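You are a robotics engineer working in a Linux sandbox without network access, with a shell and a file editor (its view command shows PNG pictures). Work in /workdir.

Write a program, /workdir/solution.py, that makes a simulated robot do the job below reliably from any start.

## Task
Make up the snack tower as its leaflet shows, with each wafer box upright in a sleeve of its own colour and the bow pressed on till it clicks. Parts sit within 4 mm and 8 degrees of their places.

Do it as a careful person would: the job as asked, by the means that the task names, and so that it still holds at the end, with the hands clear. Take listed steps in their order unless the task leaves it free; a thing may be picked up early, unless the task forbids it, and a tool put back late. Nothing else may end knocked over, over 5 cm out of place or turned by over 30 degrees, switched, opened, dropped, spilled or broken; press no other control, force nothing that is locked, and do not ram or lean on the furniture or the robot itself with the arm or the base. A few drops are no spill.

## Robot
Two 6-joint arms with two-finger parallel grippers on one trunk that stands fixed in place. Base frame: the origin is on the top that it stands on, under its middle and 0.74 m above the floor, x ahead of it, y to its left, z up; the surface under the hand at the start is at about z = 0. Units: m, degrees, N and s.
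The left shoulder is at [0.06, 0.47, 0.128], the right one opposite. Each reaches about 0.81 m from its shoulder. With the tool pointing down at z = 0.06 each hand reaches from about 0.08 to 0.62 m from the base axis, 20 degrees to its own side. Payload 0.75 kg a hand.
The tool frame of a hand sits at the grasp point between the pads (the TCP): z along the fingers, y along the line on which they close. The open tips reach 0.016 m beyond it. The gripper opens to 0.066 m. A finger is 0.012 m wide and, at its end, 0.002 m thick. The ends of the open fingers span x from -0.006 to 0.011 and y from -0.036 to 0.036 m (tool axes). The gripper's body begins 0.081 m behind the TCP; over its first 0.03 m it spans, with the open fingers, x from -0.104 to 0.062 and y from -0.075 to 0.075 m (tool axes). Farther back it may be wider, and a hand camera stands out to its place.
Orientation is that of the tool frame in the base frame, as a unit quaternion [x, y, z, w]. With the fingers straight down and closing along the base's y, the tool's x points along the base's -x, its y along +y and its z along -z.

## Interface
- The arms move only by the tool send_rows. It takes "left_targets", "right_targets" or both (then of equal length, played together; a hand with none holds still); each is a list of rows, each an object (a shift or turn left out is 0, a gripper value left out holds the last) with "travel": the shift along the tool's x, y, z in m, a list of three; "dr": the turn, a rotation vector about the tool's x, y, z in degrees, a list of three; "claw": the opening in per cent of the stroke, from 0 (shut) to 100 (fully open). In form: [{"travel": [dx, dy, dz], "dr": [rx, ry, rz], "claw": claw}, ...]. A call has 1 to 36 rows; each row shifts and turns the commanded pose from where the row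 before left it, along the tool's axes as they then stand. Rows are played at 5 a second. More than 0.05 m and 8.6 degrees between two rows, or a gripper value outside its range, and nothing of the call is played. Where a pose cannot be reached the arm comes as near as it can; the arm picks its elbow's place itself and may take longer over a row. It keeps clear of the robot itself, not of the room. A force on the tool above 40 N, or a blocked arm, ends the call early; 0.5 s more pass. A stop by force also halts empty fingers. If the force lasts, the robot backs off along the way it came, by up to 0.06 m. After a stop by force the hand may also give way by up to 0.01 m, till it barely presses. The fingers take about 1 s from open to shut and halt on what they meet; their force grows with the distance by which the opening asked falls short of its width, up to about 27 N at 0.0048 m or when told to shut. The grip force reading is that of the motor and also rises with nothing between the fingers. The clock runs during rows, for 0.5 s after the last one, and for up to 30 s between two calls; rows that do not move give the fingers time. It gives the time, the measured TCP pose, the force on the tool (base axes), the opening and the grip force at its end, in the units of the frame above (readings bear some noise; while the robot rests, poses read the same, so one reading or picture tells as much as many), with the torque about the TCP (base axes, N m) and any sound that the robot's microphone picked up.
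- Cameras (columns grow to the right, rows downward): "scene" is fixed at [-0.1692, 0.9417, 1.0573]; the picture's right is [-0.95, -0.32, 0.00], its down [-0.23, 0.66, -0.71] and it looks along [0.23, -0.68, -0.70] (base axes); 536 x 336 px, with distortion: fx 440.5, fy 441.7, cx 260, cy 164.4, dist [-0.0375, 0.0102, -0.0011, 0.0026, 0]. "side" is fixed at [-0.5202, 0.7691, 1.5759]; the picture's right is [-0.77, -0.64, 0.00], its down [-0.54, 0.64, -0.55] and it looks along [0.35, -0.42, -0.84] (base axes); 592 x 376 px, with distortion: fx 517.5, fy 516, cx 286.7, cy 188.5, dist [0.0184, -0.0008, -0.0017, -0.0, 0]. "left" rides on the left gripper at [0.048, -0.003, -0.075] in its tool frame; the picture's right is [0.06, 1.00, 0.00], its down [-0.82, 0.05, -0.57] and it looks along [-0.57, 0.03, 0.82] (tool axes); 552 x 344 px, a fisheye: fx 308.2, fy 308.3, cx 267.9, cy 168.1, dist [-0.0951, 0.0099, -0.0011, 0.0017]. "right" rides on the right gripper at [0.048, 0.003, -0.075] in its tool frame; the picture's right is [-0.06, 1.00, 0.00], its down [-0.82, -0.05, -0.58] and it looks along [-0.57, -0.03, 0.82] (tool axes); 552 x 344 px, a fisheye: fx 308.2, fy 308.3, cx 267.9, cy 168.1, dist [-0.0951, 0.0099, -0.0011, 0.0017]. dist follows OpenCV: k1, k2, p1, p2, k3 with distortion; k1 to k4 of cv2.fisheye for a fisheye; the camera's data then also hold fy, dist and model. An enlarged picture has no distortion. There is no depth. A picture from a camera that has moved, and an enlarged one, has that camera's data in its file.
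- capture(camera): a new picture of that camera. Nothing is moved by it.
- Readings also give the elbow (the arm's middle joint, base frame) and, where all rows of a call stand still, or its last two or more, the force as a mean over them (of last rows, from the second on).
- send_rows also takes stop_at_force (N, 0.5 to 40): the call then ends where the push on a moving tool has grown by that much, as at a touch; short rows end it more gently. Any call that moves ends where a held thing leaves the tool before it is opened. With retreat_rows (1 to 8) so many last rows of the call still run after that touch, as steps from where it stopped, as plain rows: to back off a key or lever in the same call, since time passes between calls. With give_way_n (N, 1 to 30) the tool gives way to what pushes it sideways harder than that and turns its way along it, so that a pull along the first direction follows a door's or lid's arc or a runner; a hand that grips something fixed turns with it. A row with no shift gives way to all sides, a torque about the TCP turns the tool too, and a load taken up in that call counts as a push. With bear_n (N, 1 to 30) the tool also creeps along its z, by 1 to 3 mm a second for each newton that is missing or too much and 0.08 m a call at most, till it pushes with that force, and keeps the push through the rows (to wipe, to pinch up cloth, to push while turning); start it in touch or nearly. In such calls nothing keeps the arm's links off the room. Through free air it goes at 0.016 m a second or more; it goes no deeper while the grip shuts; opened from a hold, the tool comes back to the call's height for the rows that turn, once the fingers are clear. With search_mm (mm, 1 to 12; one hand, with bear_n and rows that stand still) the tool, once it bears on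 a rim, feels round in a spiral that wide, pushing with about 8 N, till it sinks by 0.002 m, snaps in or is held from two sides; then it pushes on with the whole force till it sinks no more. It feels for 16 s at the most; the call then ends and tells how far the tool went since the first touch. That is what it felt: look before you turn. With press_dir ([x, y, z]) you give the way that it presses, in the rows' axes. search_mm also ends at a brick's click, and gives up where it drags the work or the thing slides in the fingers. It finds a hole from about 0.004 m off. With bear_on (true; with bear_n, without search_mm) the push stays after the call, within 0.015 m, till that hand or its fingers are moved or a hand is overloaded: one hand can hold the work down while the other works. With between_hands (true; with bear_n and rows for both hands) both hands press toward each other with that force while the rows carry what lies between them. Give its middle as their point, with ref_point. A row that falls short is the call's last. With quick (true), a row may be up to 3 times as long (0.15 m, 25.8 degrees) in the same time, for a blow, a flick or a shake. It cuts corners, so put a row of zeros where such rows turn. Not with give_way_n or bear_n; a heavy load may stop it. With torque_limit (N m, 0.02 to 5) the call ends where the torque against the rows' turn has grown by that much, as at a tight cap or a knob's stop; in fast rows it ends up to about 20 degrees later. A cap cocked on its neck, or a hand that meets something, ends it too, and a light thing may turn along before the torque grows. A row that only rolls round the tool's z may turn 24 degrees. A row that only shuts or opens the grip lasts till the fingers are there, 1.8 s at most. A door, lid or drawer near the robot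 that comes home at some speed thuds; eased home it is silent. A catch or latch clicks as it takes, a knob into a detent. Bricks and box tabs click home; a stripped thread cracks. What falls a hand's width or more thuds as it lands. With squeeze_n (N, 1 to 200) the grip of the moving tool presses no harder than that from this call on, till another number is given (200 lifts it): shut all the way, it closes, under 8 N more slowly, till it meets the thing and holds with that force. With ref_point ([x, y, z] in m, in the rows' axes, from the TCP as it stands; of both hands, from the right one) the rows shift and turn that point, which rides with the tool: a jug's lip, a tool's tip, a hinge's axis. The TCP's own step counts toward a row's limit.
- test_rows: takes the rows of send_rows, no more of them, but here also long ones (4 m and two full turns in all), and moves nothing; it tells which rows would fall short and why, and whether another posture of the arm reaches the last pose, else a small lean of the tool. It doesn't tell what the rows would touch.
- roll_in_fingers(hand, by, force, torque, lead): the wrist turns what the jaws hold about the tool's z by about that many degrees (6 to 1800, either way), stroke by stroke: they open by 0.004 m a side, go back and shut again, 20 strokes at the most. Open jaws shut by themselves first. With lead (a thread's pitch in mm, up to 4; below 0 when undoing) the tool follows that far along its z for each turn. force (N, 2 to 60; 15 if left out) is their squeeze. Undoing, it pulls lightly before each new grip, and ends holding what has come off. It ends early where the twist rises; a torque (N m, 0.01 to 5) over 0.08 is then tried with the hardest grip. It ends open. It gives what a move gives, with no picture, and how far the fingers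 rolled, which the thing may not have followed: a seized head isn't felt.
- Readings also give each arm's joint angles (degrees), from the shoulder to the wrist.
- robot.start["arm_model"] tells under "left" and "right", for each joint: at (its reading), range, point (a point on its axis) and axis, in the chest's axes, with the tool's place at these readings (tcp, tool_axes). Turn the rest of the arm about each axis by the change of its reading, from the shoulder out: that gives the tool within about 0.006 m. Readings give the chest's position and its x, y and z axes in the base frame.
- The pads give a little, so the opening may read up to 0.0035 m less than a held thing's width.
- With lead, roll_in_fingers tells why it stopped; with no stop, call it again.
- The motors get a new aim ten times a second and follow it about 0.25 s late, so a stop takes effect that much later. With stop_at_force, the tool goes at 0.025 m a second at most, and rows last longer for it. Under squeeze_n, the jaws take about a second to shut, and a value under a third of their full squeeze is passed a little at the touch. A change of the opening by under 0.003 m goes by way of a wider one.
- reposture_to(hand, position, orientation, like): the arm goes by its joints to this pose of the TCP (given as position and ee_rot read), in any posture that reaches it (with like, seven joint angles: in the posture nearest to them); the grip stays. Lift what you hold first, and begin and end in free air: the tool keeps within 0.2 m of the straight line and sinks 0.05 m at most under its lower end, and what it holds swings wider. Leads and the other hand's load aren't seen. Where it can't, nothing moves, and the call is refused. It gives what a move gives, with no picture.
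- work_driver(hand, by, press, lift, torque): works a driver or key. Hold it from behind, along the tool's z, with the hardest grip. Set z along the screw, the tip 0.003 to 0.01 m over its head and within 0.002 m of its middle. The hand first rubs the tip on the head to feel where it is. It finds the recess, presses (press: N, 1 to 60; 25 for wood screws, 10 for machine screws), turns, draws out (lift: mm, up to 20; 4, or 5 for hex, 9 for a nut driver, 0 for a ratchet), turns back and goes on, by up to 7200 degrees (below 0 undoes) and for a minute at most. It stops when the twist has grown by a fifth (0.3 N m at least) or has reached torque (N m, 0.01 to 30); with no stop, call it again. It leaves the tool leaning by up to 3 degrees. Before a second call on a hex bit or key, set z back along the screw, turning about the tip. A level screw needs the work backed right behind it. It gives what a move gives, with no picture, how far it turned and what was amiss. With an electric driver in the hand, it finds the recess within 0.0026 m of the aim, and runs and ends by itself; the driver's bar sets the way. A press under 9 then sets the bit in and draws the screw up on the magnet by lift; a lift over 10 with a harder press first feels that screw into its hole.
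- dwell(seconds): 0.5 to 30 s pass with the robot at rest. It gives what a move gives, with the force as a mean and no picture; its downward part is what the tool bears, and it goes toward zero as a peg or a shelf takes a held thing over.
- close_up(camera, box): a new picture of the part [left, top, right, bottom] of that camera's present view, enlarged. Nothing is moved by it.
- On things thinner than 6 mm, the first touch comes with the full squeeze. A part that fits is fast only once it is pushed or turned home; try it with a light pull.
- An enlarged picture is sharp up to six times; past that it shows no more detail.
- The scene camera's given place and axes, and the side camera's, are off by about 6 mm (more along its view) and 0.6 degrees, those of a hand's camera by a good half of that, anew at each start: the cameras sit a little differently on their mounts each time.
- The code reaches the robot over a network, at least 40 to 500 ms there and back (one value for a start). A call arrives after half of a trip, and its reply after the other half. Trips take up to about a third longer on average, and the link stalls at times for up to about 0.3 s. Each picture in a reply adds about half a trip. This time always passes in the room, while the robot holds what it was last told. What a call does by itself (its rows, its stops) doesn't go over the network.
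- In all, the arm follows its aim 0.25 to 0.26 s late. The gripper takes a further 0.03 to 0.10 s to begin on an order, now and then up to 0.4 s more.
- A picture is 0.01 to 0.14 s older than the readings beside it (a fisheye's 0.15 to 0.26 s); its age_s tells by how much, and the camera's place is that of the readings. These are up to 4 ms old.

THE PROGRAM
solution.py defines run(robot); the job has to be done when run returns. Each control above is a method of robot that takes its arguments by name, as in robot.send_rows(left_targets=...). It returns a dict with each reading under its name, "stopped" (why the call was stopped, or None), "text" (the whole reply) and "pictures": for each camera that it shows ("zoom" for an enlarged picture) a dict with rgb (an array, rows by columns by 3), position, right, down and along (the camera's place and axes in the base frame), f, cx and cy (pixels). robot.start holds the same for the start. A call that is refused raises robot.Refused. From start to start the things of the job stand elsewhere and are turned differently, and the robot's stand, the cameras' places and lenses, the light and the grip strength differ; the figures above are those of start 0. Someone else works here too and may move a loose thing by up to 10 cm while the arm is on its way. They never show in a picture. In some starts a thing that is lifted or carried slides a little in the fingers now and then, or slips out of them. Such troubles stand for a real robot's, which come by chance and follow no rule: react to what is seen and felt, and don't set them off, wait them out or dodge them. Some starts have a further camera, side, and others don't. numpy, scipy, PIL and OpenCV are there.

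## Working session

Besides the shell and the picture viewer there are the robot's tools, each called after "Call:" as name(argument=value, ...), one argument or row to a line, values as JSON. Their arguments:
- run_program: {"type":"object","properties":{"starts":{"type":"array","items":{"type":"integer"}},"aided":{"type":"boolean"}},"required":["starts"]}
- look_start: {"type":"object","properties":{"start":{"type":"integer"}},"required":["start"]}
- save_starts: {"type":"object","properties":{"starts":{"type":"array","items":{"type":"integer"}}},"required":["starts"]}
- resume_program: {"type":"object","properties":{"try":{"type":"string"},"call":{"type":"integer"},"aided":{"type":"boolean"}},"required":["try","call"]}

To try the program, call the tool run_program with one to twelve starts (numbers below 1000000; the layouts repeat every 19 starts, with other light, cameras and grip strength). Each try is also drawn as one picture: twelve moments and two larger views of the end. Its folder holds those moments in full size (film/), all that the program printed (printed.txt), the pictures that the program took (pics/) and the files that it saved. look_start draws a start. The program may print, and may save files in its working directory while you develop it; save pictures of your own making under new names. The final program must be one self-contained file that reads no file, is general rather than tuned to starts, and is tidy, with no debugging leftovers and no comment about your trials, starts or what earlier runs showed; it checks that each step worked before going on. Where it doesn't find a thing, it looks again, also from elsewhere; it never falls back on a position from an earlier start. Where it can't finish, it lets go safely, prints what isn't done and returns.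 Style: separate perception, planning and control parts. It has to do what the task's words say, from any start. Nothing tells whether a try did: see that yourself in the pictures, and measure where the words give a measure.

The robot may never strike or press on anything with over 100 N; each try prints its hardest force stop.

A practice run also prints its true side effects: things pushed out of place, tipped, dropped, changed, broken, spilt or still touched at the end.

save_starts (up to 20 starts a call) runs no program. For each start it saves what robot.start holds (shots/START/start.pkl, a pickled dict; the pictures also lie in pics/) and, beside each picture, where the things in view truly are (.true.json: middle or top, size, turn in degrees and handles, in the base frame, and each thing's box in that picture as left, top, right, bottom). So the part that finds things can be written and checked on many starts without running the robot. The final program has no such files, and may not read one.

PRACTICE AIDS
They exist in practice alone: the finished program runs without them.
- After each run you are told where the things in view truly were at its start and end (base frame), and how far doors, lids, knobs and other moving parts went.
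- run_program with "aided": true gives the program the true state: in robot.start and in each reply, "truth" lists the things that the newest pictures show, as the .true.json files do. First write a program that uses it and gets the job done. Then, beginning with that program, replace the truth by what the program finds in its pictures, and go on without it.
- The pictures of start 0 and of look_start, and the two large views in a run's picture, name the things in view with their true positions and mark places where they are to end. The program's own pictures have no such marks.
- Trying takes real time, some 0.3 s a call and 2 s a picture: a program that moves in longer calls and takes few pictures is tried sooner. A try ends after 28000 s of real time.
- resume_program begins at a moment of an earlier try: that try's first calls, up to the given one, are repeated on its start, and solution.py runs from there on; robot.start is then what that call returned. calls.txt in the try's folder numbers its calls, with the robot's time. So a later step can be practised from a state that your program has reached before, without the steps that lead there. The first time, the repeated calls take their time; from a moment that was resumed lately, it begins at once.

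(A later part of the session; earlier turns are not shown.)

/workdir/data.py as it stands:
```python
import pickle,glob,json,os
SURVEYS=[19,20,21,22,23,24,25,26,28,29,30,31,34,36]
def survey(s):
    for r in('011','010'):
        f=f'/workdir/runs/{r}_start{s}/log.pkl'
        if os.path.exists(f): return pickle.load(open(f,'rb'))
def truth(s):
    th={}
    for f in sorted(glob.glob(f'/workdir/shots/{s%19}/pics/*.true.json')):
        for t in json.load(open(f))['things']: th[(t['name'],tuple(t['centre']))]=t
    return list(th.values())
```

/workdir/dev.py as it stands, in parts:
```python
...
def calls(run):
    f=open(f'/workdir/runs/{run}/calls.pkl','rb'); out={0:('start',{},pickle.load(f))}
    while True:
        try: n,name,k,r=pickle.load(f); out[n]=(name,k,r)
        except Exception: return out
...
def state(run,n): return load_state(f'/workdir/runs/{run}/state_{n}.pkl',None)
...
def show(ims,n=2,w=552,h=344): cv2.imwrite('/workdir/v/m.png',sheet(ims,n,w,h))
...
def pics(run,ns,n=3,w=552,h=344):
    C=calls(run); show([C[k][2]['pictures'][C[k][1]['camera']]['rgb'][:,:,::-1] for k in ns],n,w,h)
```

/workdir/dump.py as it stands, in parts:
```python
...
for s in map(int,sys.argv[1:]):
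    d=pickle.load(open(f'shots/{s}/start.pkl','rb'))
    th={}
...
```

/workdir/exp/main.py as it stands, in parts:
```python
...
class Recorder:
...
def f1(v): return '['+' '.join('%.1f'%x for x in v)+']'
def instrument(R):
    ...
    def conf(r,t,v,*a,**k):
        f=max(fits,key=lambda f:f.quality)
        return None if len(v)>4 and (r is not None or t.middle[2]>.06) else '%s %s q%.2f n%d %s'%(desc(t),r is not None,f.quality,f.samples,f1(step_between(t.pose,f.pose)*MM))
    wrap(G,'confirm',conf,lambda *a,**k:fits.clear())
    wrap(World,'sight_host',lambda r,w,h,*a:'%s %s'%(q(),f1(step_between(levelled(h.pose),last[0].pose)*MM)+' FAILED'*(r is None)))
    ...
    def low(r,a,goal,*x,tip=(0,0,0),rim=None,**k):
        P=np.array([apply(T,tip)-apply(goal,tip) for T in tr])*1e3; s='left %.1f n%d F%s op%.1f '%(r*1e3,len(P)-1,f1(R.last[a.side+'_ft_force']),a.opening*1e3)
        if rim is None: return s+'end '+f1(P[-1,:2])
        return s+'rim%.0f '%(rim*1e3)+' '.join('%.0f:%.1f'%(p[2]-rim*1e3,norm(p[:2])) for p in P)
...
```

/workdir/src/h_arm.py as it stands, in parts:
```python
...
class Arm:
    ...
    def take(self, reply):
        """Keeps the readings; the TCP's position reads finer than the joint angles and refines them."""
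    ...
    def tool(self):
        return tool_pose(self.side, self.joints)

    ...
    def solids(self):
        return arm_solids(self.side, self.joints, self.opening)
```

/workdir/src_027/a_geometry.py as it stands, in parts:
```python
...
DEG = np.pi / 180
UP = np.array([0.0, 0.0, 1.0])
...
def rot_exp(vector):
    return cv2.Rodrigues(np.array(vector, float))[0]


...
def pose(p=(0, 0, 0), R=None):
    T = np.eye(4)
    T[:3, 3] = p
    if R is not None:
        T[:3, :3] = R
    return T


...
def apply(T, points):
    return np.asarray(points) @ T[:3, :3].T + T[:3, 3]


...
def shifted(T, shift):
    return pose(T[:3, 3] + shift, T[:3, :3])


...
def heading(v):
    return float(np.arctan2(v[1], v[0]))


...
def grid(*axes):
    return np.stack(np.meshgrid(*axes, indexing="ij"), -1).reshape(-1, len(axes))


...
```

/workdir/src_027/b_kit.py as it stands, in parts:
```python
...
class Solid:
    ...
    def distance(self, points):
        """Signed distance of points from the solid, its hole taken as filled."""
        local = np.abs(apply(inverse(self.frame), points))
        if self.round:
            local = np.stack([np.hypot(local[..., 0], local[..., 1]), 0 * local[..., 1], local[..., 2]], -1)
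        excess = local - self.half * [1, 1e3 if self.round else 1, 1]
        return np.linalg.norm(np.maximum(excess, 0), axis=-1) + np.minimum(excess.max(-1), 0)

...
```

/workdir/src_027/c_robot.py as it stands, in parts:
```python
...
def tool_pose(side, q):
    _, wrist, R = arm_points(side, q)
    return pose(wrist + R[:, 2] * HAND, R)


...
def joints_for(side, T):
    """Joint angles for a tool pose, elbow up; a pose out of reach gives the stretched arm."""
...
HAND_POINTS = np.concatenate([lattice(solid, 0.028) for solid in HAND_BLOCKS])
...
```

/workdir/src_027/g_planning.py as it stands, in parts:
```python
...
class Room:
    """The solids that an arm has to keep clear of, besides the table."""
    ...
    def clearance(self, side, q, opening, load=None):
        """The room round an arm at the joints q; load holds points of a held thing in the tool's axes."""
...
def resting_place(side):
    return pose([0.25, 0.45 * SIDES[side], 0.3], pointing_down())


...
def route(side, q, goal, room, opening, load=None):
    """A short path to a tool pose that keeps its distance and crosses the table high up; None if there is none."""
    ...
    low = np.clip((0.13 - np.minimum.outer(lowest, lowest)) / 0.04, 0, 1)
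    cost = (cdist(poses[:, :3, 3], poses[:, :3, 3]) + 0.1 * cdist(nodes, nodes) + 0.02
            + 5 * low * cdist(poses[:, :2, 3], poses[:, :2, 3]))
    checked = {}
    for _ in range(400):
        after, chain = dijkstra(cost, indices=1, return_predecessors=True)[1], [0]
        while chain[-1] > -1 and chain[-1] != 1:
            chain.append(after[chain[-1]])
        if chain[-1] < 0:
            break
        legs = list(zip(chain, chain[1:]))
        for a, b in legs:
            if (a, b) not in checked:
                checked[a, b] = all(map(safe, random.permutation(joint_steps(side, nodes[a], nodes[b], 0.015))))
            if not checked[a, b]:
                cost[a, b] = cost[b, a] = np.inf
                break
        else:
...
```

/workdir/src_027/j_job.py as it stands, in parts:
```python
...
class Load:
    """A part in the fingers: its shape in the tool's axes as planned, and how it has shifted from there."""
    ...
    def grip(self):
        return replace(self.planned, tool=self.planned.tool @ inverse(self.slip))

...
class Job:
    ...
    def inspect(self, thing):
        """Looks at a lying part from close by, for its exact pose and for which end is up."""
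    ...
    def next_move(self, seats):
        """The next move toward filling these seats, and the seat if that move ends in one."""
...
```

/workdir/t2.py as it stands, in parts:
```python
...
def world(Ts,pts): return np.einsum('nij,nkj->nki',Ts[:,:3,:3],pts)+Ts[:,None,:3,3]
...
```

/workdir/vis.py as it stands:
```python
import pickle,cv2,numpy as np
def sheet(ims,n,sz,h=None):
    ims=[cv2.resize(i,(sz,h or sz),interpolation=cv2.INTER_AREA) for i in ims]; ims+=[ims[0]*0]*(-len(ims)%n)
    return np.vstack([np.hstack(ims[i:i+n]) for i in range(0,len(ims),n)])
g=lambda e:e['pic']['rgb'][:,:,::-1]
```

```bash
cd /workdir; export OMP_NUM_THREADS=1 OPENBLAS_NUM_THREADS=1; cat > a1.py <<'E'
exec(open('/workdir/dev.py').read())
run='028_start85'; C=calls(run); job=state(run,223)
mv,seat=job.next_move(job.world.open_seats)
L,R=job.arms['left'],job.arms['right']
for n in (247,259,260):
    for a in job.arms.values(): a.take(C[n][2])
    job.world.loose=[t for t in job.world.loose if t is not mv.thing]
    R.load=Load(mv,mv.start@mv.grip.tool)
    room=job.room(L)
    print(n,'clear',room.clearance('left',L.joints,L.opening))
    for i,s in enumerate(room.solids):
        r=Room([s]); r.solids=r.solids[:1]; r.low=r.low[:1]; r.high=r.high[:1]
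        g=r.clearance('left',L.joints,L.opening)
        if g<.029: print('   ',i,s.colour,f1(s.frame[:3,3]*1e3),f1(s.half*1e3),'%.1f'%(g*1e3))
    t=time.time(); p=route('left',L.joints,resting_place('left'),room,L.opening); print(p and len(p),time.time()-t)
    for h in np.arange(0.02,.2,.02):
        print('%.1f'%(1e3*room.clearance('left',joints_for('left',shifted(L.tool,UP*h)),L.opening)),end=' ')
    print()
E
python3 a1.py
```

```text
247 clear 0.03
None 5.5884411334991455
30.0 30.0 30.0 30.0 30.0 30.0 30.0 30.0 30.0 
259 clear 0.03
None 5.014058828353882
30.0 30.0 30.0 30.0 30.0 30.0 30.0 30.0 30.0 
260 clear 0.03
None 5.01666522026062
30.0 30.0 30.0 30.0 30.0 30.0 30.0 30.0 30.0 
```

```bash
cd /workdir; grep -nE "PRINT|STOP|take_stock|REFUSED|END|Traceback|====" runs/028_start76/log.txt | cut -c1-330 | head -50
```

```text
3:#68 t151 c65 take_stock base [226.7 16.2 8.2] -89.8; gr[482.0 323.4 8.2]L gr[55.9 274.8 47.5] gr[398.6 142.9 56.5] or[310.2 290.3 56.5] or[20.0 206.4 22.8]L or[230.1 362.5 47.5] tu[106.6 -328.1 38.0] tu[178.1 -359.0 38.0] tu[84.8 -198.3 38.0] tu[7.6 -198.6 38.0] up[345.1 -259.7 45.5] bo[379.2 22.5 32.0] missing [0, 0, 0, 0, 0]
4:#68 t151 c66 next_move ==== left gr[55.9 274.8 47.5] w44 lean0 cost0.8 -> [291.0 16.6 63.8] seat
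17:#102 t223 c71 next_move ==== left or[230.1 362.5 47.5] w44 lean0 cost0.8 -> [161.0 15.9 65.8] seat
30:#135 t264 c75 next_move ==== left or[310.2 290.3 56.5] w16 lean4 cost0.9 -> [258.1 72.5 65.1] seat
43:#171 t308 c79 next_move ==== left gr[398.6 142.9 56.5] w16 lean4 cost0.9 -> [193.9 -39.4 64.9] seat
58:#213 t371 c90 next_move ==== left gr[481.6 323.9 8.4]L w44 lean-65 cost4.2 -> [479.7 387.5 47.4] ground
59:#216 t385 c90 STOP send_rows stopped in row 9 (left hand): the force on the tool passed its limit at 40 N (the readings are from after the stop); the commanded pose is now the measured one
60:#216 t385 c90 PRINT Trying again: the left arm stopped: stopped in row 9 (left hand): the force on the tool passed its limit at 40 N (the readings are from after the stop); the commanded pose is now the measured one. 
63:#257 t475 c124 take_stock base [225.7 15.3 10.6] -89.6; gr[481.9 322.5 8.6]L or[20.4 206.2 22.3]L tu[106.1 -328.4 38.0] tu[177.5 -358.4 38.0] tu[84.8 -201.0 38.0] tu[8.8 -200.5 38.0] up[344.7 -260.0 45.5] bo[377.5 20.9 32.0] missing [0, 0, 0, 0, 0] filled 011011000000
64:#257 t475 c125 next_move ==== left gr[481.9 322.5 8.6]L w44 lean-65 cost4.5 -> [479.5 386.8 47.4] ground
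65:#259 t498 c126 STOP send_rows stopped in row 12 (left hand): the force on the tool passed its limit at 40 N (the readings are from after the stop); the commanded pose is now the measured one
66:#259 t498 c126 PRINT Trying again: the left arm stopped: stopped in row 12 (left hand): the force on the tool passed its limit at 40 N (the readings are from after the stop); the commanded pose is now the measured one. 
70:#300 t585 c160 take_stock base [227.2 16.2 9.1] -89.5; gr[481.8 324.3 8.9]L or[21.1 206.6 22.2]L tu[108.3 -329.3 38.0] tu[178.4 -358.6 38.0] tu[85.7 -198.8 38.0] tu[8.9 -198.8 38.0] up[344.9 -261.3 45.5] bo[379.2 22.0 32.0] missing [0, 0, 0, 0, 0] filled 011011000000
71:#300 t585 c161 next_move ==== left gr[481.8 324.3 8.9]L w44 lean-65 cost4.7 -> [480.2 388.6 47.4] ground
72:#302 t608 c162 STOP send_rows stopped in row 14 (left hand): the force on the tool passed its limit at 40 N (the readings are from after the stop); the commanded pose is now the measured one
73:#302 t608 c162 PRINT Trying again: the left arm stopped: stopped in row 14 (left hand): the force on the tool passed its limit at 40 N (the readings are from after the stop); the commanded pose is now the measured one. 
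76:#343 t693 c194 take_stock base [225.6 15.5 9.5] -89.4; gr[481.4 323.3 8.3]L or[19.8 206.4 22.2]L tu[105.7 -326.5 38.0] tu[177.3 -356.2 38.0] tu[83.9 -197.6 38.0] tu[6.4 -198.5 38.0] up[345.3 -259.2 45.5] bo[377.5 23.0 32.0] missing [0, 0, 0, 0, 0] filled 011011000000
77:#343 t693 c195 next_move ==== left gr[481.4 323.3 8.3]L w44 lean-55 cost4.8 -> [478.7 387.7 47.5] ground
78:#345 t715 c195 STOP send_rows stopped in row 12 (left hand): the force on the tool passed its limit at 40 N (the readings are from after the stop); the commanded pose is now the measured one
79:#345 t715 c195 PRINT Trying again: the left arm stopped: stopped in row 12 (left hand): the force on the tool passed its limit at 40 N (the readings are from after the stop); the commanded pose is now the measured one. 
81:#386 t808 c227 take_stock base [227.2 16.3 10.4] -89.7; gr[482.1 323.1 8.8]L or[20.8 207.4 22.5]L tu[108.5 -328.0 38.0] tu[179.6 -357.6 38.0] tu[85.7 -198.4 38.0] tu[8.9 -198.5 38.0] up[346.5 -260.6 45.5] bo[378.7 22.1 32.0] missing [0, 0, 0, 0, 0] filled 011011000000
82:#386 t808 c228 next_move ==== left gr[482.1 323.1 8.8]L w44 lean55 cost4.7 -> [480.5 387.9 47.3] ground
89:#407 t862 c231 next_move ==== left gr[480.5 387.9 47.3] w16 lean4 cost0.9 -> [194.5 72.0 65.7] seat
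104:#447 t923 c241 next_move ==== left or[20.1 206.0 22.3]L w16 lean45 cost2.3 -> [31.1 255.8 47.3] ground
111:#467 t959 c244 next_move ==== left or[31.1 255.8 47.3] w16 lean4 cost1.1 -> [258.5 -40.2 65.2] seat
125:#505 t1005 c248 next_move ==== right up[346.5 -260.6 45.5] w28 lean-9 cost0.6 -> [226.0 16.7 120.6] seat
137:#545 t1076 c262 next_move ==== left bo[378.7 22.1 32.0] w40 lean-8 cost0.5 -> [226.3 13.2 183.3] seat
149:#579 t1150 c276 next_move ==== right tu[85.7 -198.4 38.0] w22 lean0 cost0.6 -> [260.6 -19.1 154.1] seat
162:#619 t1206 c282 next_move ==== right tu[8.9 -198.5 38.0] w22 lean-9 cost0.6 -> [192.7 -17.0 164.5] seat
175:#652 t1252 c288 next_move ==== right tu[179.6 -357.6 38.0] w22 lean-17 cost1.6 -> [258.8 47.5 163.6] seat
194:#703 t1351 c307 next_move ==== right tu[108.5 -328.0 38.0] w22 lean-9 cost1.6 -> [194.6 47.4 161.9] seat
208:#765 t1462 c321 END 111111111111 rss 408
```

```bash
cd /workdir; export OMP_NUM_THREADS=1 OPENBLAS_NUM_THREADS=1; cat >> a1.py <<'E'
rest=joints_for('left',resting_place('left'))
print(f1(rest/DEG))
for q in np.linspace(L.joints,rest,21):
    print(f1(q/DEG),f1(tool_pose('left',q)[:3,3]*1e3),'%.1f'%(1e3*room.clearance('left',q,L.opening)))
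import inspect
src=inspect.getsource(route).replace('    return None\n','    return None\n').replace("        if chain[-1] < 0:\n            break","        if chain[-1] < 0:\n            print('disconnected');break").rstrip()
src=src[:-len('return None')]+'print(len(nodes),len(checked),sum(checked.values()),[k for k in checked][:60]); return None\n'
exec(src)
route('left',L.joints,resting_place('left'),room,L.opening)
E
sed -i 's/for n in (247,259,260):/for n in (260,):/' a1.py; python3 a1.py
```

```text
260 clear 0.03
None 5.15517258644104
30.0 30.0 30.0 30.0 30.0 30.0 30.0 30.0 30.0 
[-6.0 -29.9 104.0 0.0 105.9 -6.0]
[-121.7 12.1 115.7 59.7 88.2 86.4] [48.0 122.6 141.6] 30.0
[-115.9 10.0 115.1 56.7 89.1 81.8] [80.7 130.7 149.1] 30.0
[-110.2 7.9 114.5 53.7 90.0 77.2] [111.2 141.7 156.3] 22.4
[-104.4 5.8 113.9 50.7 90.9 72.6] [139.2 155.4 163.4] 10.4
[-98.6 3.7 113.3 47.7 91.8 68.0] [164.5 171.2 170.3] -12.4
[-92.8 1.6 112.8 44.8 92.6 63.3] [187.1 188.7 177.2] -22.9
[-87.0 -0.5 112.2 41.8 93.5 58.7] [206.8 207.6 184.0] -24.9
[-81.2 -2.6 111.6 38.8 94.4 54.1] [223.8 227.3 190.9] -20.9
[-75.4 -4.7 111.0 35.8 95.3 49.5] [238.1 247.6 197.9] -28.7
[-69.7 -6.8 110.4 32.8 96.2 44.8] [249.8 268.1 205.0] -17.8
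[-63.9 -8.9 109.8 29.8 97.1 40.2] [259.0 288.5 212.4] -15.4
[-58.1 -11.0 109.3 26.9 97.9 35.6] [265.9 308.7 219.9] 13.1
[-52.3 -13.1 108.7 23.9 98.8 31.0] [270.6 328.3 227.8] 30.0
[-46.5 -15.2 108.1 20.9 99.7 26.4] [273.3 347.2 235.8] 30.0
[-40.7 -17.3 107.5 17.9 100.6 21.7] [274.2 365.3 244.2] 30.0
[-34.9 -19.4 106.9 14.9 101.5 17.1] [273.4 382.4 252.9] 30.0
[-29.2 -21.5 106.4 11.9 102.3 12.5] [271.1 398.5 261.8] 30.0
[-23.4 -23.6 105.8 9.0 103.2 7.9] [267.5 413.3 271.0] 30.0
[-17.6 -25.7 105.2 6.0 104.1 3.2] [262.7 426.9 280.5] 30.0
[-11.8 -27.8 104.6 3.0 105.0 -1.4] [256.8 439.2 290.1] 30.0
[-6.0 -29.9 104.0 0.0 105.9 -6.0] [250.0 450.0 300.0] 30.0
96 420 20 [(0, np.int32(2)), (np.int32(2), np.int32(1)), (np.int32(2), np.int32(95)), (np.int32(2), np.int32(94)), (np.int32(2), np.int32(93)), (np.int32(2), np.int32(92)), (np.int32(2), np.int32(91)), (np.int32(2), np.int32(90)), (np.int32(2), np.int32(89)), (np.int32(2), np.int32(88)), (np.int32(2), np.int32(87)), (np.int32(2), np.int32(86)), (np.int32(2), np.int32(85)), (np.int32(2), np.int32(84)), (np.int32(2), np.int32(83)), (np.int32(2), np.int32(82)), (np.int32(2), np.int32(81)), (np.int32(2), np.int32(80)), (0, np.int32(14)), (np.int32(14), np.int32(1)), (0, np.int32(3)), (np.int32(3), np.int32(1)), (np.int32(2), np.int32(72)), (np.int32(2), np.int32(38)), (np.int32(14), np.int32(95)), (np.int32(14), np.int32(94)), (np.int32(14), np.int32(93)), (np.int32(14), np.int32(92)), (np.int32(14), np.int32(91)), (np.int32(14), np.int32(90)), (np.int32(14), np.int32(89)), (np.int32(14), np.int32(88)), (np.int32(14), np.int32(87)), (np.int32(14), np.int32(86)), (np.int32(14), np.int32(85)), (np.int32(14), np.int32(84)), (np.int32(14), np.int32(83)), (np.int32(14), np.int32(82)), (np.int32(14), np.int32(81)), (np.int32(14), np.int32(80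)), (np.int32(2), np.int32(20)), (np.int32(20), np.int32(1)), (np.int32(2), np.int32(39)), (np.int32(2), np.int32(61)), (np.int32(3), np.int32(95)), (np.int32(3), np.int32(94)), (np.int32(3), np.int32(93)), (np.int32(3), np.int32(92)), (np.int32(3), np.int32(91)), (np.int32(3), np.int32(90)), (np.int32(3), np.int32(89)), (np.int32(3), np.int32(88)), (np.int32(3), np.int32(87)), (np.int32(3), np.int32(86)), (np.int32(3), np.int32(85)), (np.int32(3), np.int32(84)), (np.int32(3), np.int32(83)), (np.int32(3), np.int32(82)), (np.int32(3), np.int32(81)), (np.int32(3), np.int32(80))]
```

```bash
cd /workdir; export OMP_NUM_THREADS=1 OPENBLAS_NUM_THREADS=1; cat > a2.py <<'E'
exec(open('/workdir/dev.py').read())
run='028_start76'; C=calls(run); job=state(run,213)
for n in [212,214,215,216,217,218,258,259,301,302,344,345,387,388]:
    name,k,r=C[n]
    if 'left_position' in r:
        for a in job.arms.values(): a.take(r)
        L,R=job.arms['left'],job.arms['right']
        print(n,name,[x for x in k][:1],len(list(k.values())[0]) if name=='send_rows' else '','L',f1(L.joints/DEG),f1(L.tool[:3,3]*1e3),f1(r['left_ft_force']),r['left_torque'],r['left_elbow'],'op',L.opening,[l for l in r['text'].split('\n') if 'short' in l or 'meet' in l or 'back' in l])
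print(C[216][2]['text'])
print(f1(job.world.leaflet.pose[:3,3]*1e3),heading(job.world.leaflet.pose[:,0])/DEG)
E
python3 a2.py
```

```text
Traceback (most recent call last):
  File "/workdir/a2.py", line 2, in <module>
    run='028_start76'; C=calls(run); job=state(run,213)
                                         ~~~~~^^^^^^^^^
  File "<string>", line 57, in state
  File "<string>", line 33, in load_state
FileNotFoundError: [Errno 2] No such file or directory: '/workdir/runs/028_start76/state_213.pkl'
```

View /workdir/runs/028_start76/film.png

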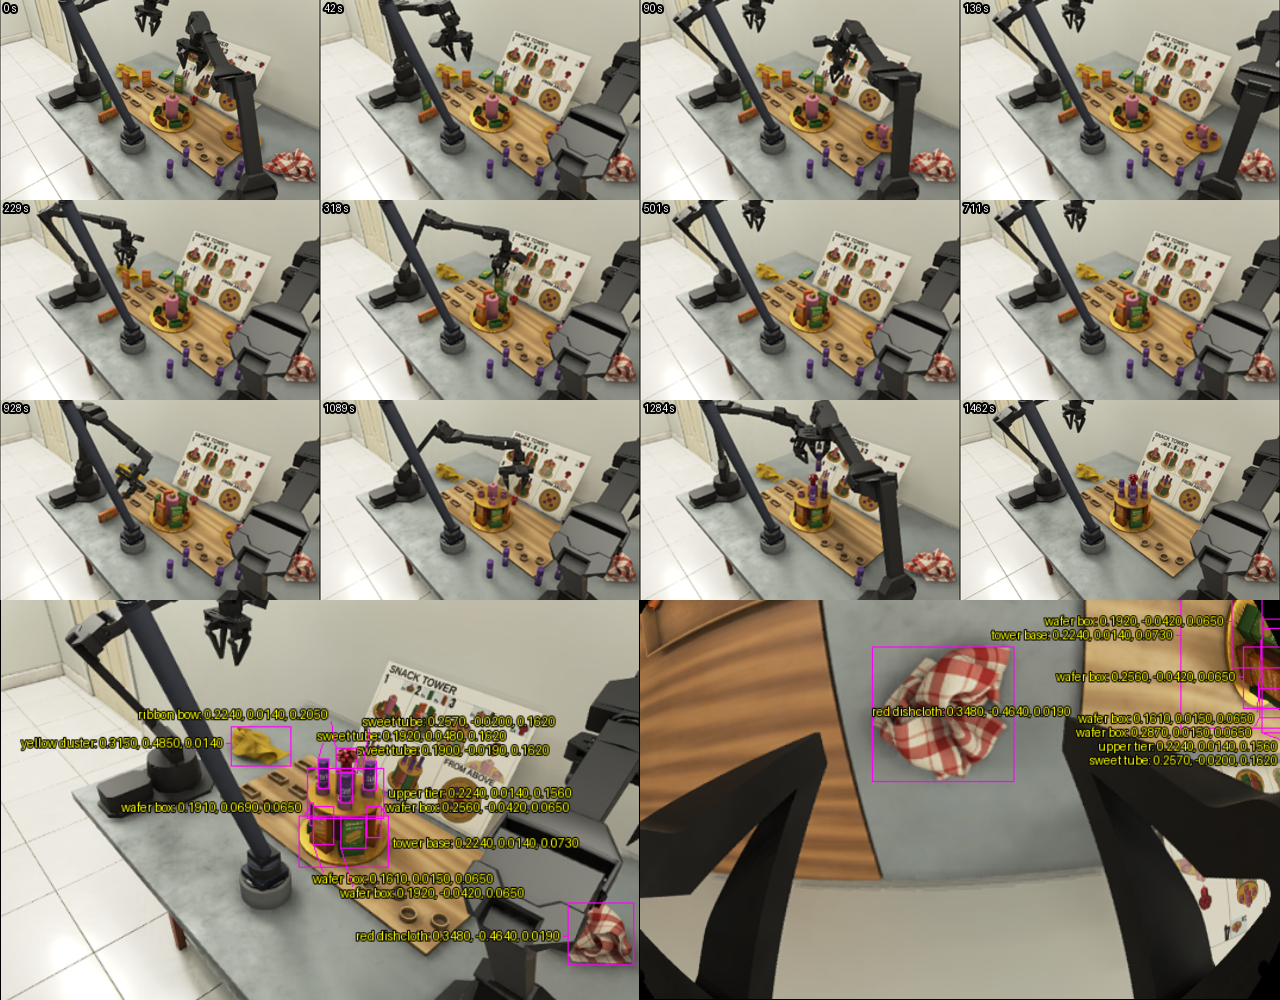

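```bash
cd /workdir; export OMP_NUM_THREADS=1 OPENBLAS_NUM_THREADS=1; sed -i 's/job=state(run,213)/job=state(run,257)/' a2.py; python3 a2.py
```

```text
212 send_rows ['left_targets'] 23 L [-45.5 16.2 107.7 49.4 63.7 137.4] [436.5 281.4 85.5] [2.2 -1.9 2.8] [0.15, 0.07, 0.14] [0.1604, 0.3697, 0.4001] op 0.0661 []
214 send_rows ['left_targets'] 2 L [-45.5 16.3 107.8 49.4 63.7 137.4] [436.2 281.6 84.3] [-1.7 1.2 2.8] [0.13, -0.02, 0.02] [0.1595, 0.3684, 0.3976] op 0.0599 []
215 send_rows ['left_targets'] 36 L [-16.5 18.4 64.9 -3.2 94.2 -18.1] [496.2 329.3 229.5] [-10.0 2.6 -4.8] [0.01, -0.23, -0.02] [0.2067, 0.427, 0.3923] op 0.0599 []
216 send_rows ['left_targets'] 10 L [-12.8 34.1 60.7 -11.0 98.4 -31.1] [511.3 329.0 126.2] [1.3 -0.4 2.1] [0.13, -0.55, 0.12] [0.2726, 0.4187, 0.3425] op 0.0599 []
217 send_rows ['left_targets'] 13 L [-5.1 -32.3 104.1 -0.0 105.6 -5.1] [243.6 453.5 307.6] [4.9 -1.4 3.3] [0.02, -0.21, 0.02] [-0.0478, 0.4801, 0.4134] op 0.0599 []
218 reposture_to ['hand']  L [-5.6 -32.2 104.1 0.2 105.8 -5.4] [243.4 452.7 307.1] [-0.1 0.7 2.4] [-0.12, -0.1, -0.02] [-0.0475, 0.4836, 0.4121] op 0.0599 []
258 send_rows ['left_targets'] 2 L [-5.7 -30.8 103.8 -0.2 105.9 -5.5] [247.6 450.6 304.2] [0.5 -1.0 1.0] [0.05, 0.22, 0.02] [-0.041, 0.4803, 0.4175] op 0.0598 []
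259 send_rows ['left_targets'] 15 L [-12.7 30.3 54.4 -9.9 100.4 -33.2] [524.6 330.5 188.5] [0.8 -0.2 3.4] [0.12, -0.55, 0.22] [0.2605, 0.4264, 0.3549] op 0.0598 []
301 send_rows ['left_targets'] 2 L [-6.5 -30.6 103.3 -0.3 106.1 -6.2] [248.3 447.7 306.2] [0.2 0.6 0.1] [-0.05, 0.01, -0.03] [-0.0385, 0.483, 0.4159] op 0.0601 []
302 send_rows ['left_targets'] 15 L [-12.9 36.2 59.2 -12.2 101.1 -31.5] [506.7 325.0 119.3] [3.7 -0.5 1.1] [0.08, -0.03, 0.01] [0.2772, 0.4176, 0.334] op 0.0601 []
344 send_rows ['left_targets'] 2 L [-5.3 -29.1 103.3 -0.0 106.0 -5.5] [253.3 451.9 301.0] [0.5 -0.1 -0.2] [-0.01, -0.01, -0.01] [-0.0314, 0.4791, 0.4167] op 0.06 []
345 send_rows ['left_targets'] 15 L [-12.1 34.9 47.3 -14.0 111.6 -34.7] [509.9 327.6 191.7] [0.5 -1.4 3.5] [0.07, -0.7, 0.28] [0.2742, 0.4245, 0.341] op 0.06 []
387 send_rows ['left_targets'] 2 L [-6.0 -30.6 104.6 0.2 106.1 -6.2] [245.9 451.3 299.7] [0.8 -0.7 0.5] [-0.06, 0.0, 0.01] [-0.0409, 0.4841, 0.4173] op 0.06 []
388 send_rows ['left_targets'] 31 L [-11.1 47.5 51.7 -17.0 109.8 149.5] [502.9 327.4 71.6] [-10.6 1.1 -0.5] [0.05, -0.18, 0.1] [0.3165, 0.4189, 0.2848] op 0.06 []
time_s: 385.2
left_position: [0.5103, 0.3258, 0.1257]
left_ee_rot: [-0.157, 0.975, -0.048, -0.147]
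left_ft_force: [1.3, -0.4, 2.1]
left_torque: [0.13, -0.55, 0.12]
left_gripper_width: 0.0599
left_grasp_force: 0.1
left_joint angles: [13.0, 34.5, 0.0, 60.5, 11.5, 98.7, 31.5]
left_elbow: [0.2726, 0.4187, 0.3425]
right_position: [0.2464, -0.4497, 0.3022]
right_ee_rot: [-0.001, 1.0, 0.0, 0.0]
right_ft_force: [-1.2, 0.0, 0.4]
right_torque: [-0.02, 0.02, -0.01]
right_gripper_width: 0.0658
right_grasp_force: 0.0
right_joint angles: [6.2, -30.4, 0.0, 103.9, 0.0, 106.4, 6.1]
right_elbow: [-0.0378, -0.4828, 0.4147]
left joints allow a turn about the tool's z of: [200.0, -140.0]
chest position: [0.0, 0.0002, 0.1282]
chest axes: [[1.0, 0.0, 0.0001], [0.0, 1.0, 0.0], [-0.0001, 0.0, 1.0]]
stops so far: 1, the hardest at 40 N
stopped in row 9 (left hand): the force on the tool passed its limit at 40 N (the readings are from after the stop); the commanded pose is now the measured one
[435.2 16.2 0.3] 0.18928378313252728
```

```bash
cd /workdir; export OMP_NUM_THREADS=1 OPENBLAS_NUM_THREADS=1; cat > a2.py <<'E'
exec(open('/workdir/dev.py').read())
run='028_start76'; C=calls(run); job=state(run,257); L=job.arms['left']
for n,row in ((216,9),(259,12),(302,14),(345,12),(388,99)):
    L.take(C[n-1][2]); T=L.tool; print(n)
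    for i,r in enumerate(C[n][1]['left_targets']):
        T=T@pose(r['travel'],rot_exp(np.radians(r.get('dr',[0,0,0]))))
        P=apply(T,HAND_POINTS); k=P[:,0].argmax()
        if row-6<=i+1<=row+1 or row==99 and i%4==0: print('  ',i+1,f1(T[:3,3]*1e3),'far',f1(P[k]*1e3),f1(HAND_POINTS[k]*1e3), 'leaf gap %.0f'%(1e3*min(s.distance(P).min() for s in job.world.leaflet.solids)))
    L.take(C[n][2]); P=apply(L.tool,HAND_POINTS); print('  end',f1(P[P[:,0].argmax()]*1e3))
print([n for n in C if C[n][0]=='capture' and n<258 and n>205])
pics(run,[210,213]+[n for n in C if C[n][0]=='capture' and 218<n<240][:4],2)
E
python3 a2.py
```

```text
216
   3 [502.9 334.0 239.2] far [615.6 362.4 330.0] [-113.0 -23.0 -92.0] leaf gap 77
   4 [508.3 332.6 204.9] far [631.6 363.6 327.8] [-113.0 -23.0 -134.0] leaf gap 55
   5 [511.4 332.0 170.4] far [644.9 360.8 282.7] [-113.0 -23.0 -134.0] leaf gap 45
   6 [512.1 331.9 136.0] far [654.9 359.0 236.6] [-113.0 -23.0 -134.0] leaf gap 38
   7 [510.4 332.5 101.7] far [661.4 358.1 190.0] [-113.0 -23.0 -134.0] leaf gap 38
   8 [506.3 333.6 67.8] far [664.4 358.0 143.0] [-113.0 -23.0 -134.0] leaf gap 39
   9 [506.3 333.6 67.8] far [664.4 358.0 143.0] [-113.0 -23.0 -134.0] leaf gap 39
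   10 [506.3 333.6 67.8] far [664.4 358.0 143.0] [-113.0 -23.0 -134.0] leaf gap 39
  end [657.0 357.7 222.2]
259
   6 [458.0 366.2 283.8] far [570.3 383.3 378.0] [-113.0 -23.0 -92.0] leaf gap 146
   7 [488.4 349.3 266.9] far [600.4 373.1 359.9] [-113.0 -23.0 -92.0] leaf gap 111
   8 [516.4 331.7 246.4] far [628.0 362.4 337.9] [-113.0 -23.0 -92.0] leaf gap 78
   9 [520.8 333.5 211.1] far [643.8 367.4 333.4] [-113.0 -23.0 -134.0] leaf gap 55
   10 [524.2 332.7 175.8] far [657.5 364.5 287.4] [-113.0 -23.0 -134.0] leaf gap 45
   11 [525.2 332.5 140.4] far [667.8 362.5 240.5] [-113.0 -23.0 -134.0] leaf gap 39
   12 [523.7 332.9 105.2] far [674.5 361.3 192.9] [-113.0 -23.0 -134.0] leaf gap 39
   13 [519.7 333.8 70.3] far [677.6 361.0 144.9] [-113.0 -23.0 -134.0] leaf gap 40
  end [654.6 364.0 303.5]
302
   8 [505.0 329.1 239.1] far [619.1 358.6 327.9] [-113.0 -23.0 -92.0] leaf gap 72
   9 [509.5 330.5 204.8] far [635.5 362.8 324.5] [-113.0 -23.0 -134.0] leaf gap 52
   10 [512.5 329.6 170.5] far [648.5 359.9 279.2] [-113.0 -23.0 -134.0] leaf gap 43
   11 [513.2 329.3 136.1] far [658.2 357.9 233.1] [-113.0 -23.0 -134.0] leaf gap 36
   12 [511.4 329.7 101.9] far [664.4 356.7 186.3] [-113.0 -23.0 -134.0] leaf gap 35
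   13 [507.3 330.5 68.0] far [667.1 356.4 139.2] [-113.0 -23.0 -134.0] leaf gap 36
   14 [507.3 330.5 68.0] far [667.1 356.4 139.2] [-113.0 -23.0 -134.0] leaf gap 36
   15 [507.3 330.5 68.0] far [667.1 356.4 139.2] [-113.0 -23.0 -134.0] leaf gap 36
  end [657.9 353.6 206.2]
345
   6 [450.1 361.5 282.6] far [579.5 385.3 400.7] [-113.0 -23.0 -134.0] leaf gap 139
   7 [477.3 344.3 264.2] far [608.8 375.0 378.3] [-113.0 -23.0 -134.0] leaf gap 103
   8 [501.7 326.9 241.8] far [635.0 364.2 351.8] [-113.0 -23.0 -134.0] leaf gap 67
   9 [508.6 329.6 208.0] far [651.0 364.7 306.8] [-113.0 -23.0 -134.0] leaf gap 50
   10 [511.9 329.0 174.0] far [662.4 362.1 260.6] [-113.0 -23.0 -134.0] leaf gap 43
   11 [512.8 329.1 140.0] far [670.5 360.3 213.7] [-113.0 -23.0 -134.0] leaf gap 37
   12 [511.4 329.7 106.2] far [675.0 359.3 166.3] [-113.0 -23.0 -134.0] leaf gap 38
   13 [507.6 330.7 72.7] far [675.9 359.0 118.7] [-113.0 -23.0 -134.0] leaf gap 39
  end [657.1 362.3 283.3]
388
   1 [261.3 444.8 302.9] far [377.7 455.0 435.5] [-113.0 23.0 -134.0] leaf gap 302
   5 [305.4 427.5 309.4] far [416.0 389.1 441.9] [-113.0 23.0 -134.0] leaf gap 262
   9 [349.7 408.3 308.5] far [431.9 330.9 444.4] [-113.0 23.0 -134.0] leaf gap 224
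   13 [392.8 387.6 299.9] far [474.8 379.9 383.6] [-20.0 75.0 -88.0] leaf gap 205
   17 [433.7 365.6 284.0] far [517.4 362.6 365.7] [18.0 75.0 -88.0] leaf gap 149
   21 [471.0 342.7 261.0] far [543.6 377.8 340.5] [62.0 23.0 -92.0] leaf gap 105
   25 [501.5 326.3 206.0] far [587.0 341.1 423.3] [25.0 35.0 -230.0] leaf gap 49
   29 [500.7 327.4 71.9] far [652.8 340.4 249.2] [25.0 35.0 -230.0] leaf gap 36
  end [653.8 341.3 249.9]
[208, 211, 213, 222, 224, 226, 228, 230, 232, 234, 236, 238, 240, 242, 244, 246, 248, 250, 252, 254, 256]Traceback (most recent call last):
  File "/workdir/a2.py", line 11, in <module>
    pics(run,[210,213]+[n for n in C if C[n][0]=='capture' and 218<n<240][:4],2)
    ~~~~^^^^^^^^^^^^^^^^^^^^^^^^^^^^^^^^^^^^^^^^^^^^^^^^^^^^^^^^^^^^^^^^^^^^^^^^
  File "<string>", line 67, in pics
KeyError: 'camera'
```

```bash
cd /workdir; ls shots | tr '\n' ' '; ls shots/0 shots/0/pics; cat data.py | head -40
```

```text
0 1 10 11 12 13 14 15 16 17 18 2 3 4 5 6 7 8 9 shots/0:
pics
start.pkl

shots/0/pics:
000_left.json
000_left.png
000_left.true.json
000_right.json
000_right.png
000_right.true.json
000_scene.json
000_scene.png
000_scene.true.json
000_side.json
000_side.png
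000_side.true.json
import pickle,glob,json,os
SURVEYS=[19,20,21,22,23,24,25,26,28,29,30,31,34,36]
def survey(s):
    for r in('011','010'):
        f=f'/workdir/runs/{r}_start{s}/log.pkl'
        if os.path.exists(f): return pickle.load(open(f,'rb'))
def truth(s):
    th={}
    for f in sorted(glob.glob(f'/workdir/shots/{s%19}/pics/*.true.json')):
        for t in json.load(open(f))['things']: th[(t['name'],tuple(t['centre']))]=t
    return list(th.values())
```

```bash
cd /workdir; export OMP_NUM_THREADS=1 OPENBLAS_NUM_THREADS=1; cat > a3.py <<'E'
exec(open('/workdir/dev.py').read())
import json
ims=[]
for s in range(19):
    st=pickle.load(open(f'shots/{s}/start.pkl','rb')); p=st['pictures']['scene']
    lf=[t for t in truth(s) if 'leaflet' in t['name']][0]; bd=[t for t in truth(s) if 'board' in t['name']][0]
    print(s,lf['centre'],lf.get('size'),lf.get('yaw'),bd['centre'],np.round(p['position'],2))
    # top-down rectification onto z=0
    xs=np.arange(0.80,0.45,-0.002); ys=np.arange(0.75,-0.75,-0.004); P=grid(xs,ys,[0])
    R=np.array([p['right'],p['down'],p['along']]); Q=(P-p['position'])@R.T
    K=np.array([[p['f'],0,p['cx']],[0,p.get('fy',p['f']),p['cy']],[0,0,1]])
    u=cv2.projectPoints(Q,np.zeros(3),np.zeros(3),K,np.array(p.get('dist',[0]*5),float))[0].reshape(len(xs),len(ys),2).astype(np.float32)
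    im=cv2.remap(np.ascontiguousarray(p['rgb'][:,:,::-1]),u[...,0],u[...,1],cv2.INTER_LINEAR)
    for x in (.6,.65,.7): 
        r=int((0.8-x)/.002); im[r,::12]=(0,0,255); im[r,1::12]=(0,0,255)
    cv2.putText(im,str(s),(2,14),0,.5,(255,0,0)); ims.append(im)
show(ims,4,375,175)
E
python3 a3.py
```

```text
0 [0.529, 0.015, 0.133] [0.42, 0.193, 0.265] -90.0 [0.259, 0.015, 0.011] [-0.17  0.94  1.06]
1 [0.579, -0.004, 0.133] [0.42, 0.193, 0.265] -90.0 [0.309, -0.035, 0.011] [ 0.17 -1.14  1.47]
2 [0.631, 0.001, 0.133] [0.42, 0.193, 0.265] -92.0 [0.359, 0.015, 0.011] [ 0.41 -0.62  0.82]
3 [0.579, -0.029, 0.133] [0.42, 0.193, 0.265] -92.0 [0.309, -0.035, 0.011] [-0.16  0.42  0.94]
4 [0.579, -0.026, 0.133] [0.42, 0.193, 0.265] -91.0 [0.309, -0.035, 0.011] [-0.3  -0.57  0.74]
5 [0.529, 0.015, 0.133] [0.42, 0.193, 0.265] -90.0 [0.259, 0.015, 0.011] [-0.28 -0.54  0.81]
6 [0.585, -0.039, 0.133] [0.42, 0.193, 0.265] -90.0 [0.309, -0.035, 0.011] [-0.08 -1.01  0.89]
7 [0.579, -0.051, 0.133] [0.42, 0.193, 0.265] -88.0 [0.309, -0.035, 0.011] [-0.32  0.54  0.69]
8 [0.624, 0.064, 0.133] [0.42, 0.193, 0.265] -89.0 [0.359, 0.015, 0.011] [-0.18 -0.41  0.95]
9 [0.576, 0.031, 0.133] [0.42, 0.193, 0.265] -90.0 [0.309, 0.015, 0.011] [0.52 0.69 1.19]
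10 [0.573, -0.015, 0.133] [0.42, 0.193, 0.265] -90.0 [0.309, 0.015, 0.011] [ 0.3  -1.    1.51]
11 [0.581, -0.045, 0.133] [0.42, 0.193, 0.265] -89.0 [0.309, -0.035, 0.011] [-0.22  0.42  0.94]Traceback (most recent call last):
  File "/workdir/a3.py", line 6, in <module>
    lf=[t for t in truth(s) if 'leaflet' in t['name']][0]; bd=[t for t in truth(s) if 'board' in t['name']][0]
       ~~~~~~~~~~~~~~~~~~~~~~~~~~~~~~~~~~~~~~~~~~~~~~~^^^
IndexError: list index out of range
```

```bash
cd /workdir; export OMP_NUM_THREADS=1 OPENBLAS_NUM_THREADS=1; sed -i "s/if 'leaflet' in t\['name'\]\]\[0\]/if 'leaflet' in t['name']]/; s/print(s,lf.*/print(s,lf and lf[0]['centre'],bd['centre'],np.round(p['position'],2))/" a3.py; python3 a3.py | tail -8
```

```text
7 [0.579, -0.051, 0.133] [0.309, -0.035, 0.011] [-0.32  0.54  0.69]
8 [0.624, 0.064, 0.133] [0.359, 0.015, 0.011] [-0.18 -0.41  0.95]
9 [0.576, 0.031, 0.133] [0.309, 0.015, 0.011] [0.52 0.69 1.19]
10 [0.573, -0.015, 0.133] [0.309, 0.015, 0.011] [ 0.3  -1.    1.51]
11 [0.581, -0.045, 0.133] [0.309, -0.035, 0.011] [-0.22  0.42  0.94]
12 [] [0.309, -0.035, 0.011] [-0.31  0.54  0.65]
13 [0.529, -0.035, 0.133] [0.259, -0.035, 0.011] [-0.28 -0.96  0.94]
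14 [] [0.259, 0.015, 0.011] [-0.18 -0.55  0.96]Traceback (most recent call last):
  File "/workdir/a3.py", line 6, in <module>
    lf=[t for t in truth(s) if 'leaflet' in t['name']]; bd=[t for t in truth(s) if 'board' in t['name']][0]
                                                           ~~~~~~~~~~~~~~~~~~~~~~~~~~~~~~~~~~~~~~~~~~~~~^^^
IndexError: list index out of range
```

```bash
cd /workdir; export OMP_NUM_THREADS=1 OPENBLAS_NUM_THREADS=1; sed -i "s/if 'board' in t\['name'\]\]\[0\]/if 'board' in t['name']]/; s/bd\['centre'\]/bd and bd[0]['centre']/" a3.py; python3 a3.py | tail -5
```

```text
14 [] [0.259, 0.015, 0.011] [-0.18 -0.55  0.96]
15 [0.579, 0.015, 0.133] [] [-0.6  -0.98  1.42]
16 [0.576, -0.074, 0.133] [0.309, -0.035, 0.011] [-0.38  0.69  1.55]
17 [] [0.309, -0.035, 0.011] [-0.18  0.48  0.92]
18 [0.63, 0.068, 0.133] [0.359, 0.015, 0.011] [-0.16  0.43  0.93]
```

View /workdir/v/m.png

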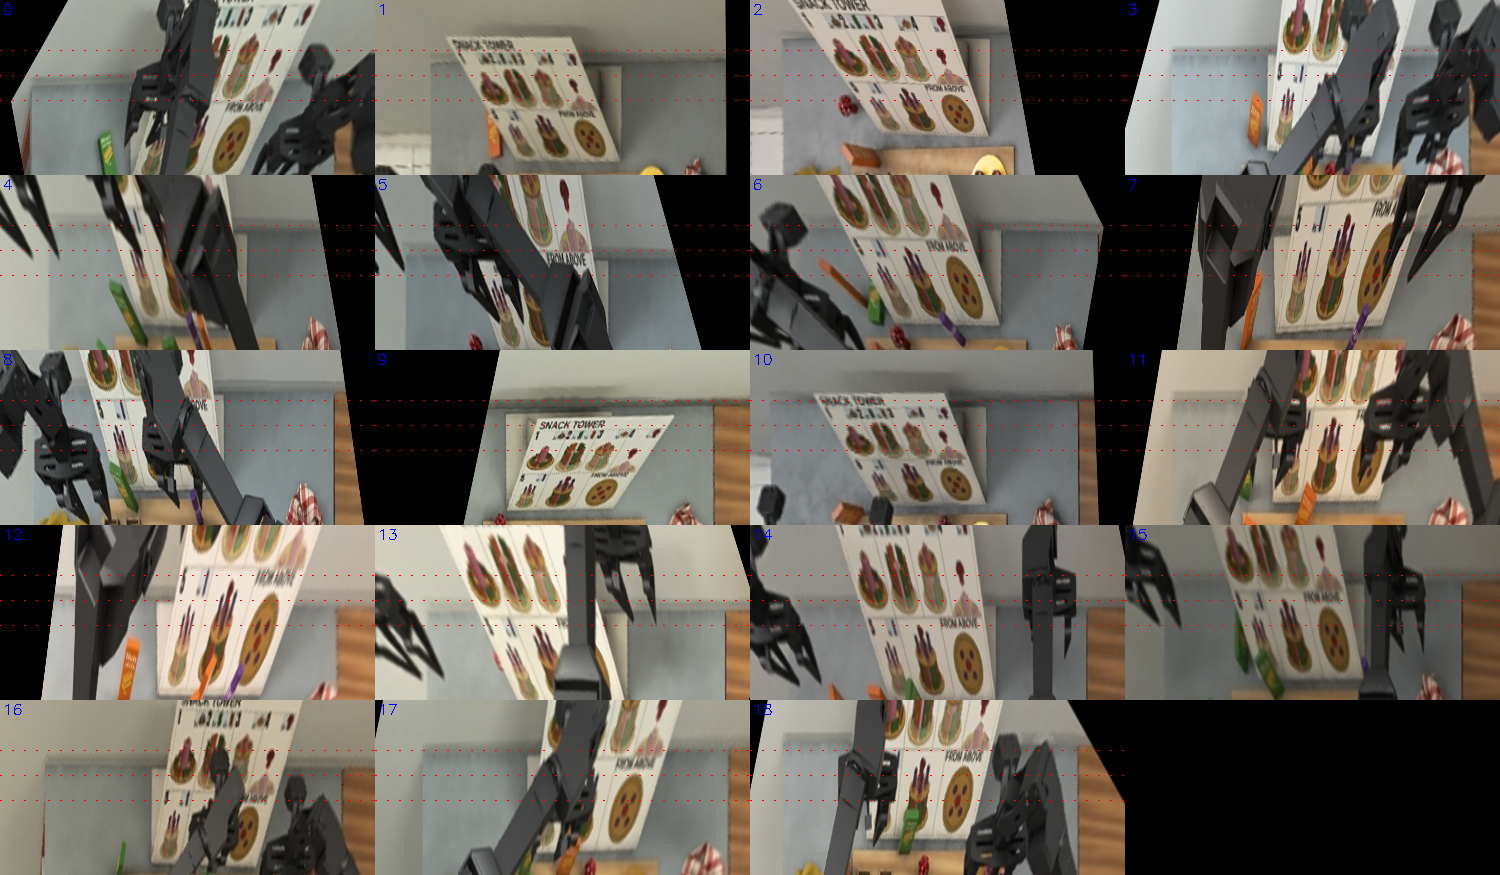

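```bash
cd /workdir; export OMP_NUM_THREADS=1 OPENBLAS_NUM_THREADS=1; cat > a3.py <<'E'
exec(open('/workdir/dev.py').read())
ims=[]
for s,c in ((0,'scene'),(0,'side'),(9,'scene'),(16,'scene'),(11,'scene'),(15,'scene')):
    st=pickle.load(open(f'shots/{s}/start.pkl','rb')); p=st['pictures'][c]
    ims.append(np.ascontiguousarray(p['rgb'][:,:,::-1]))
show(ims,3,536,336)
E
python3 a3.py
```

```text
(no output)
```

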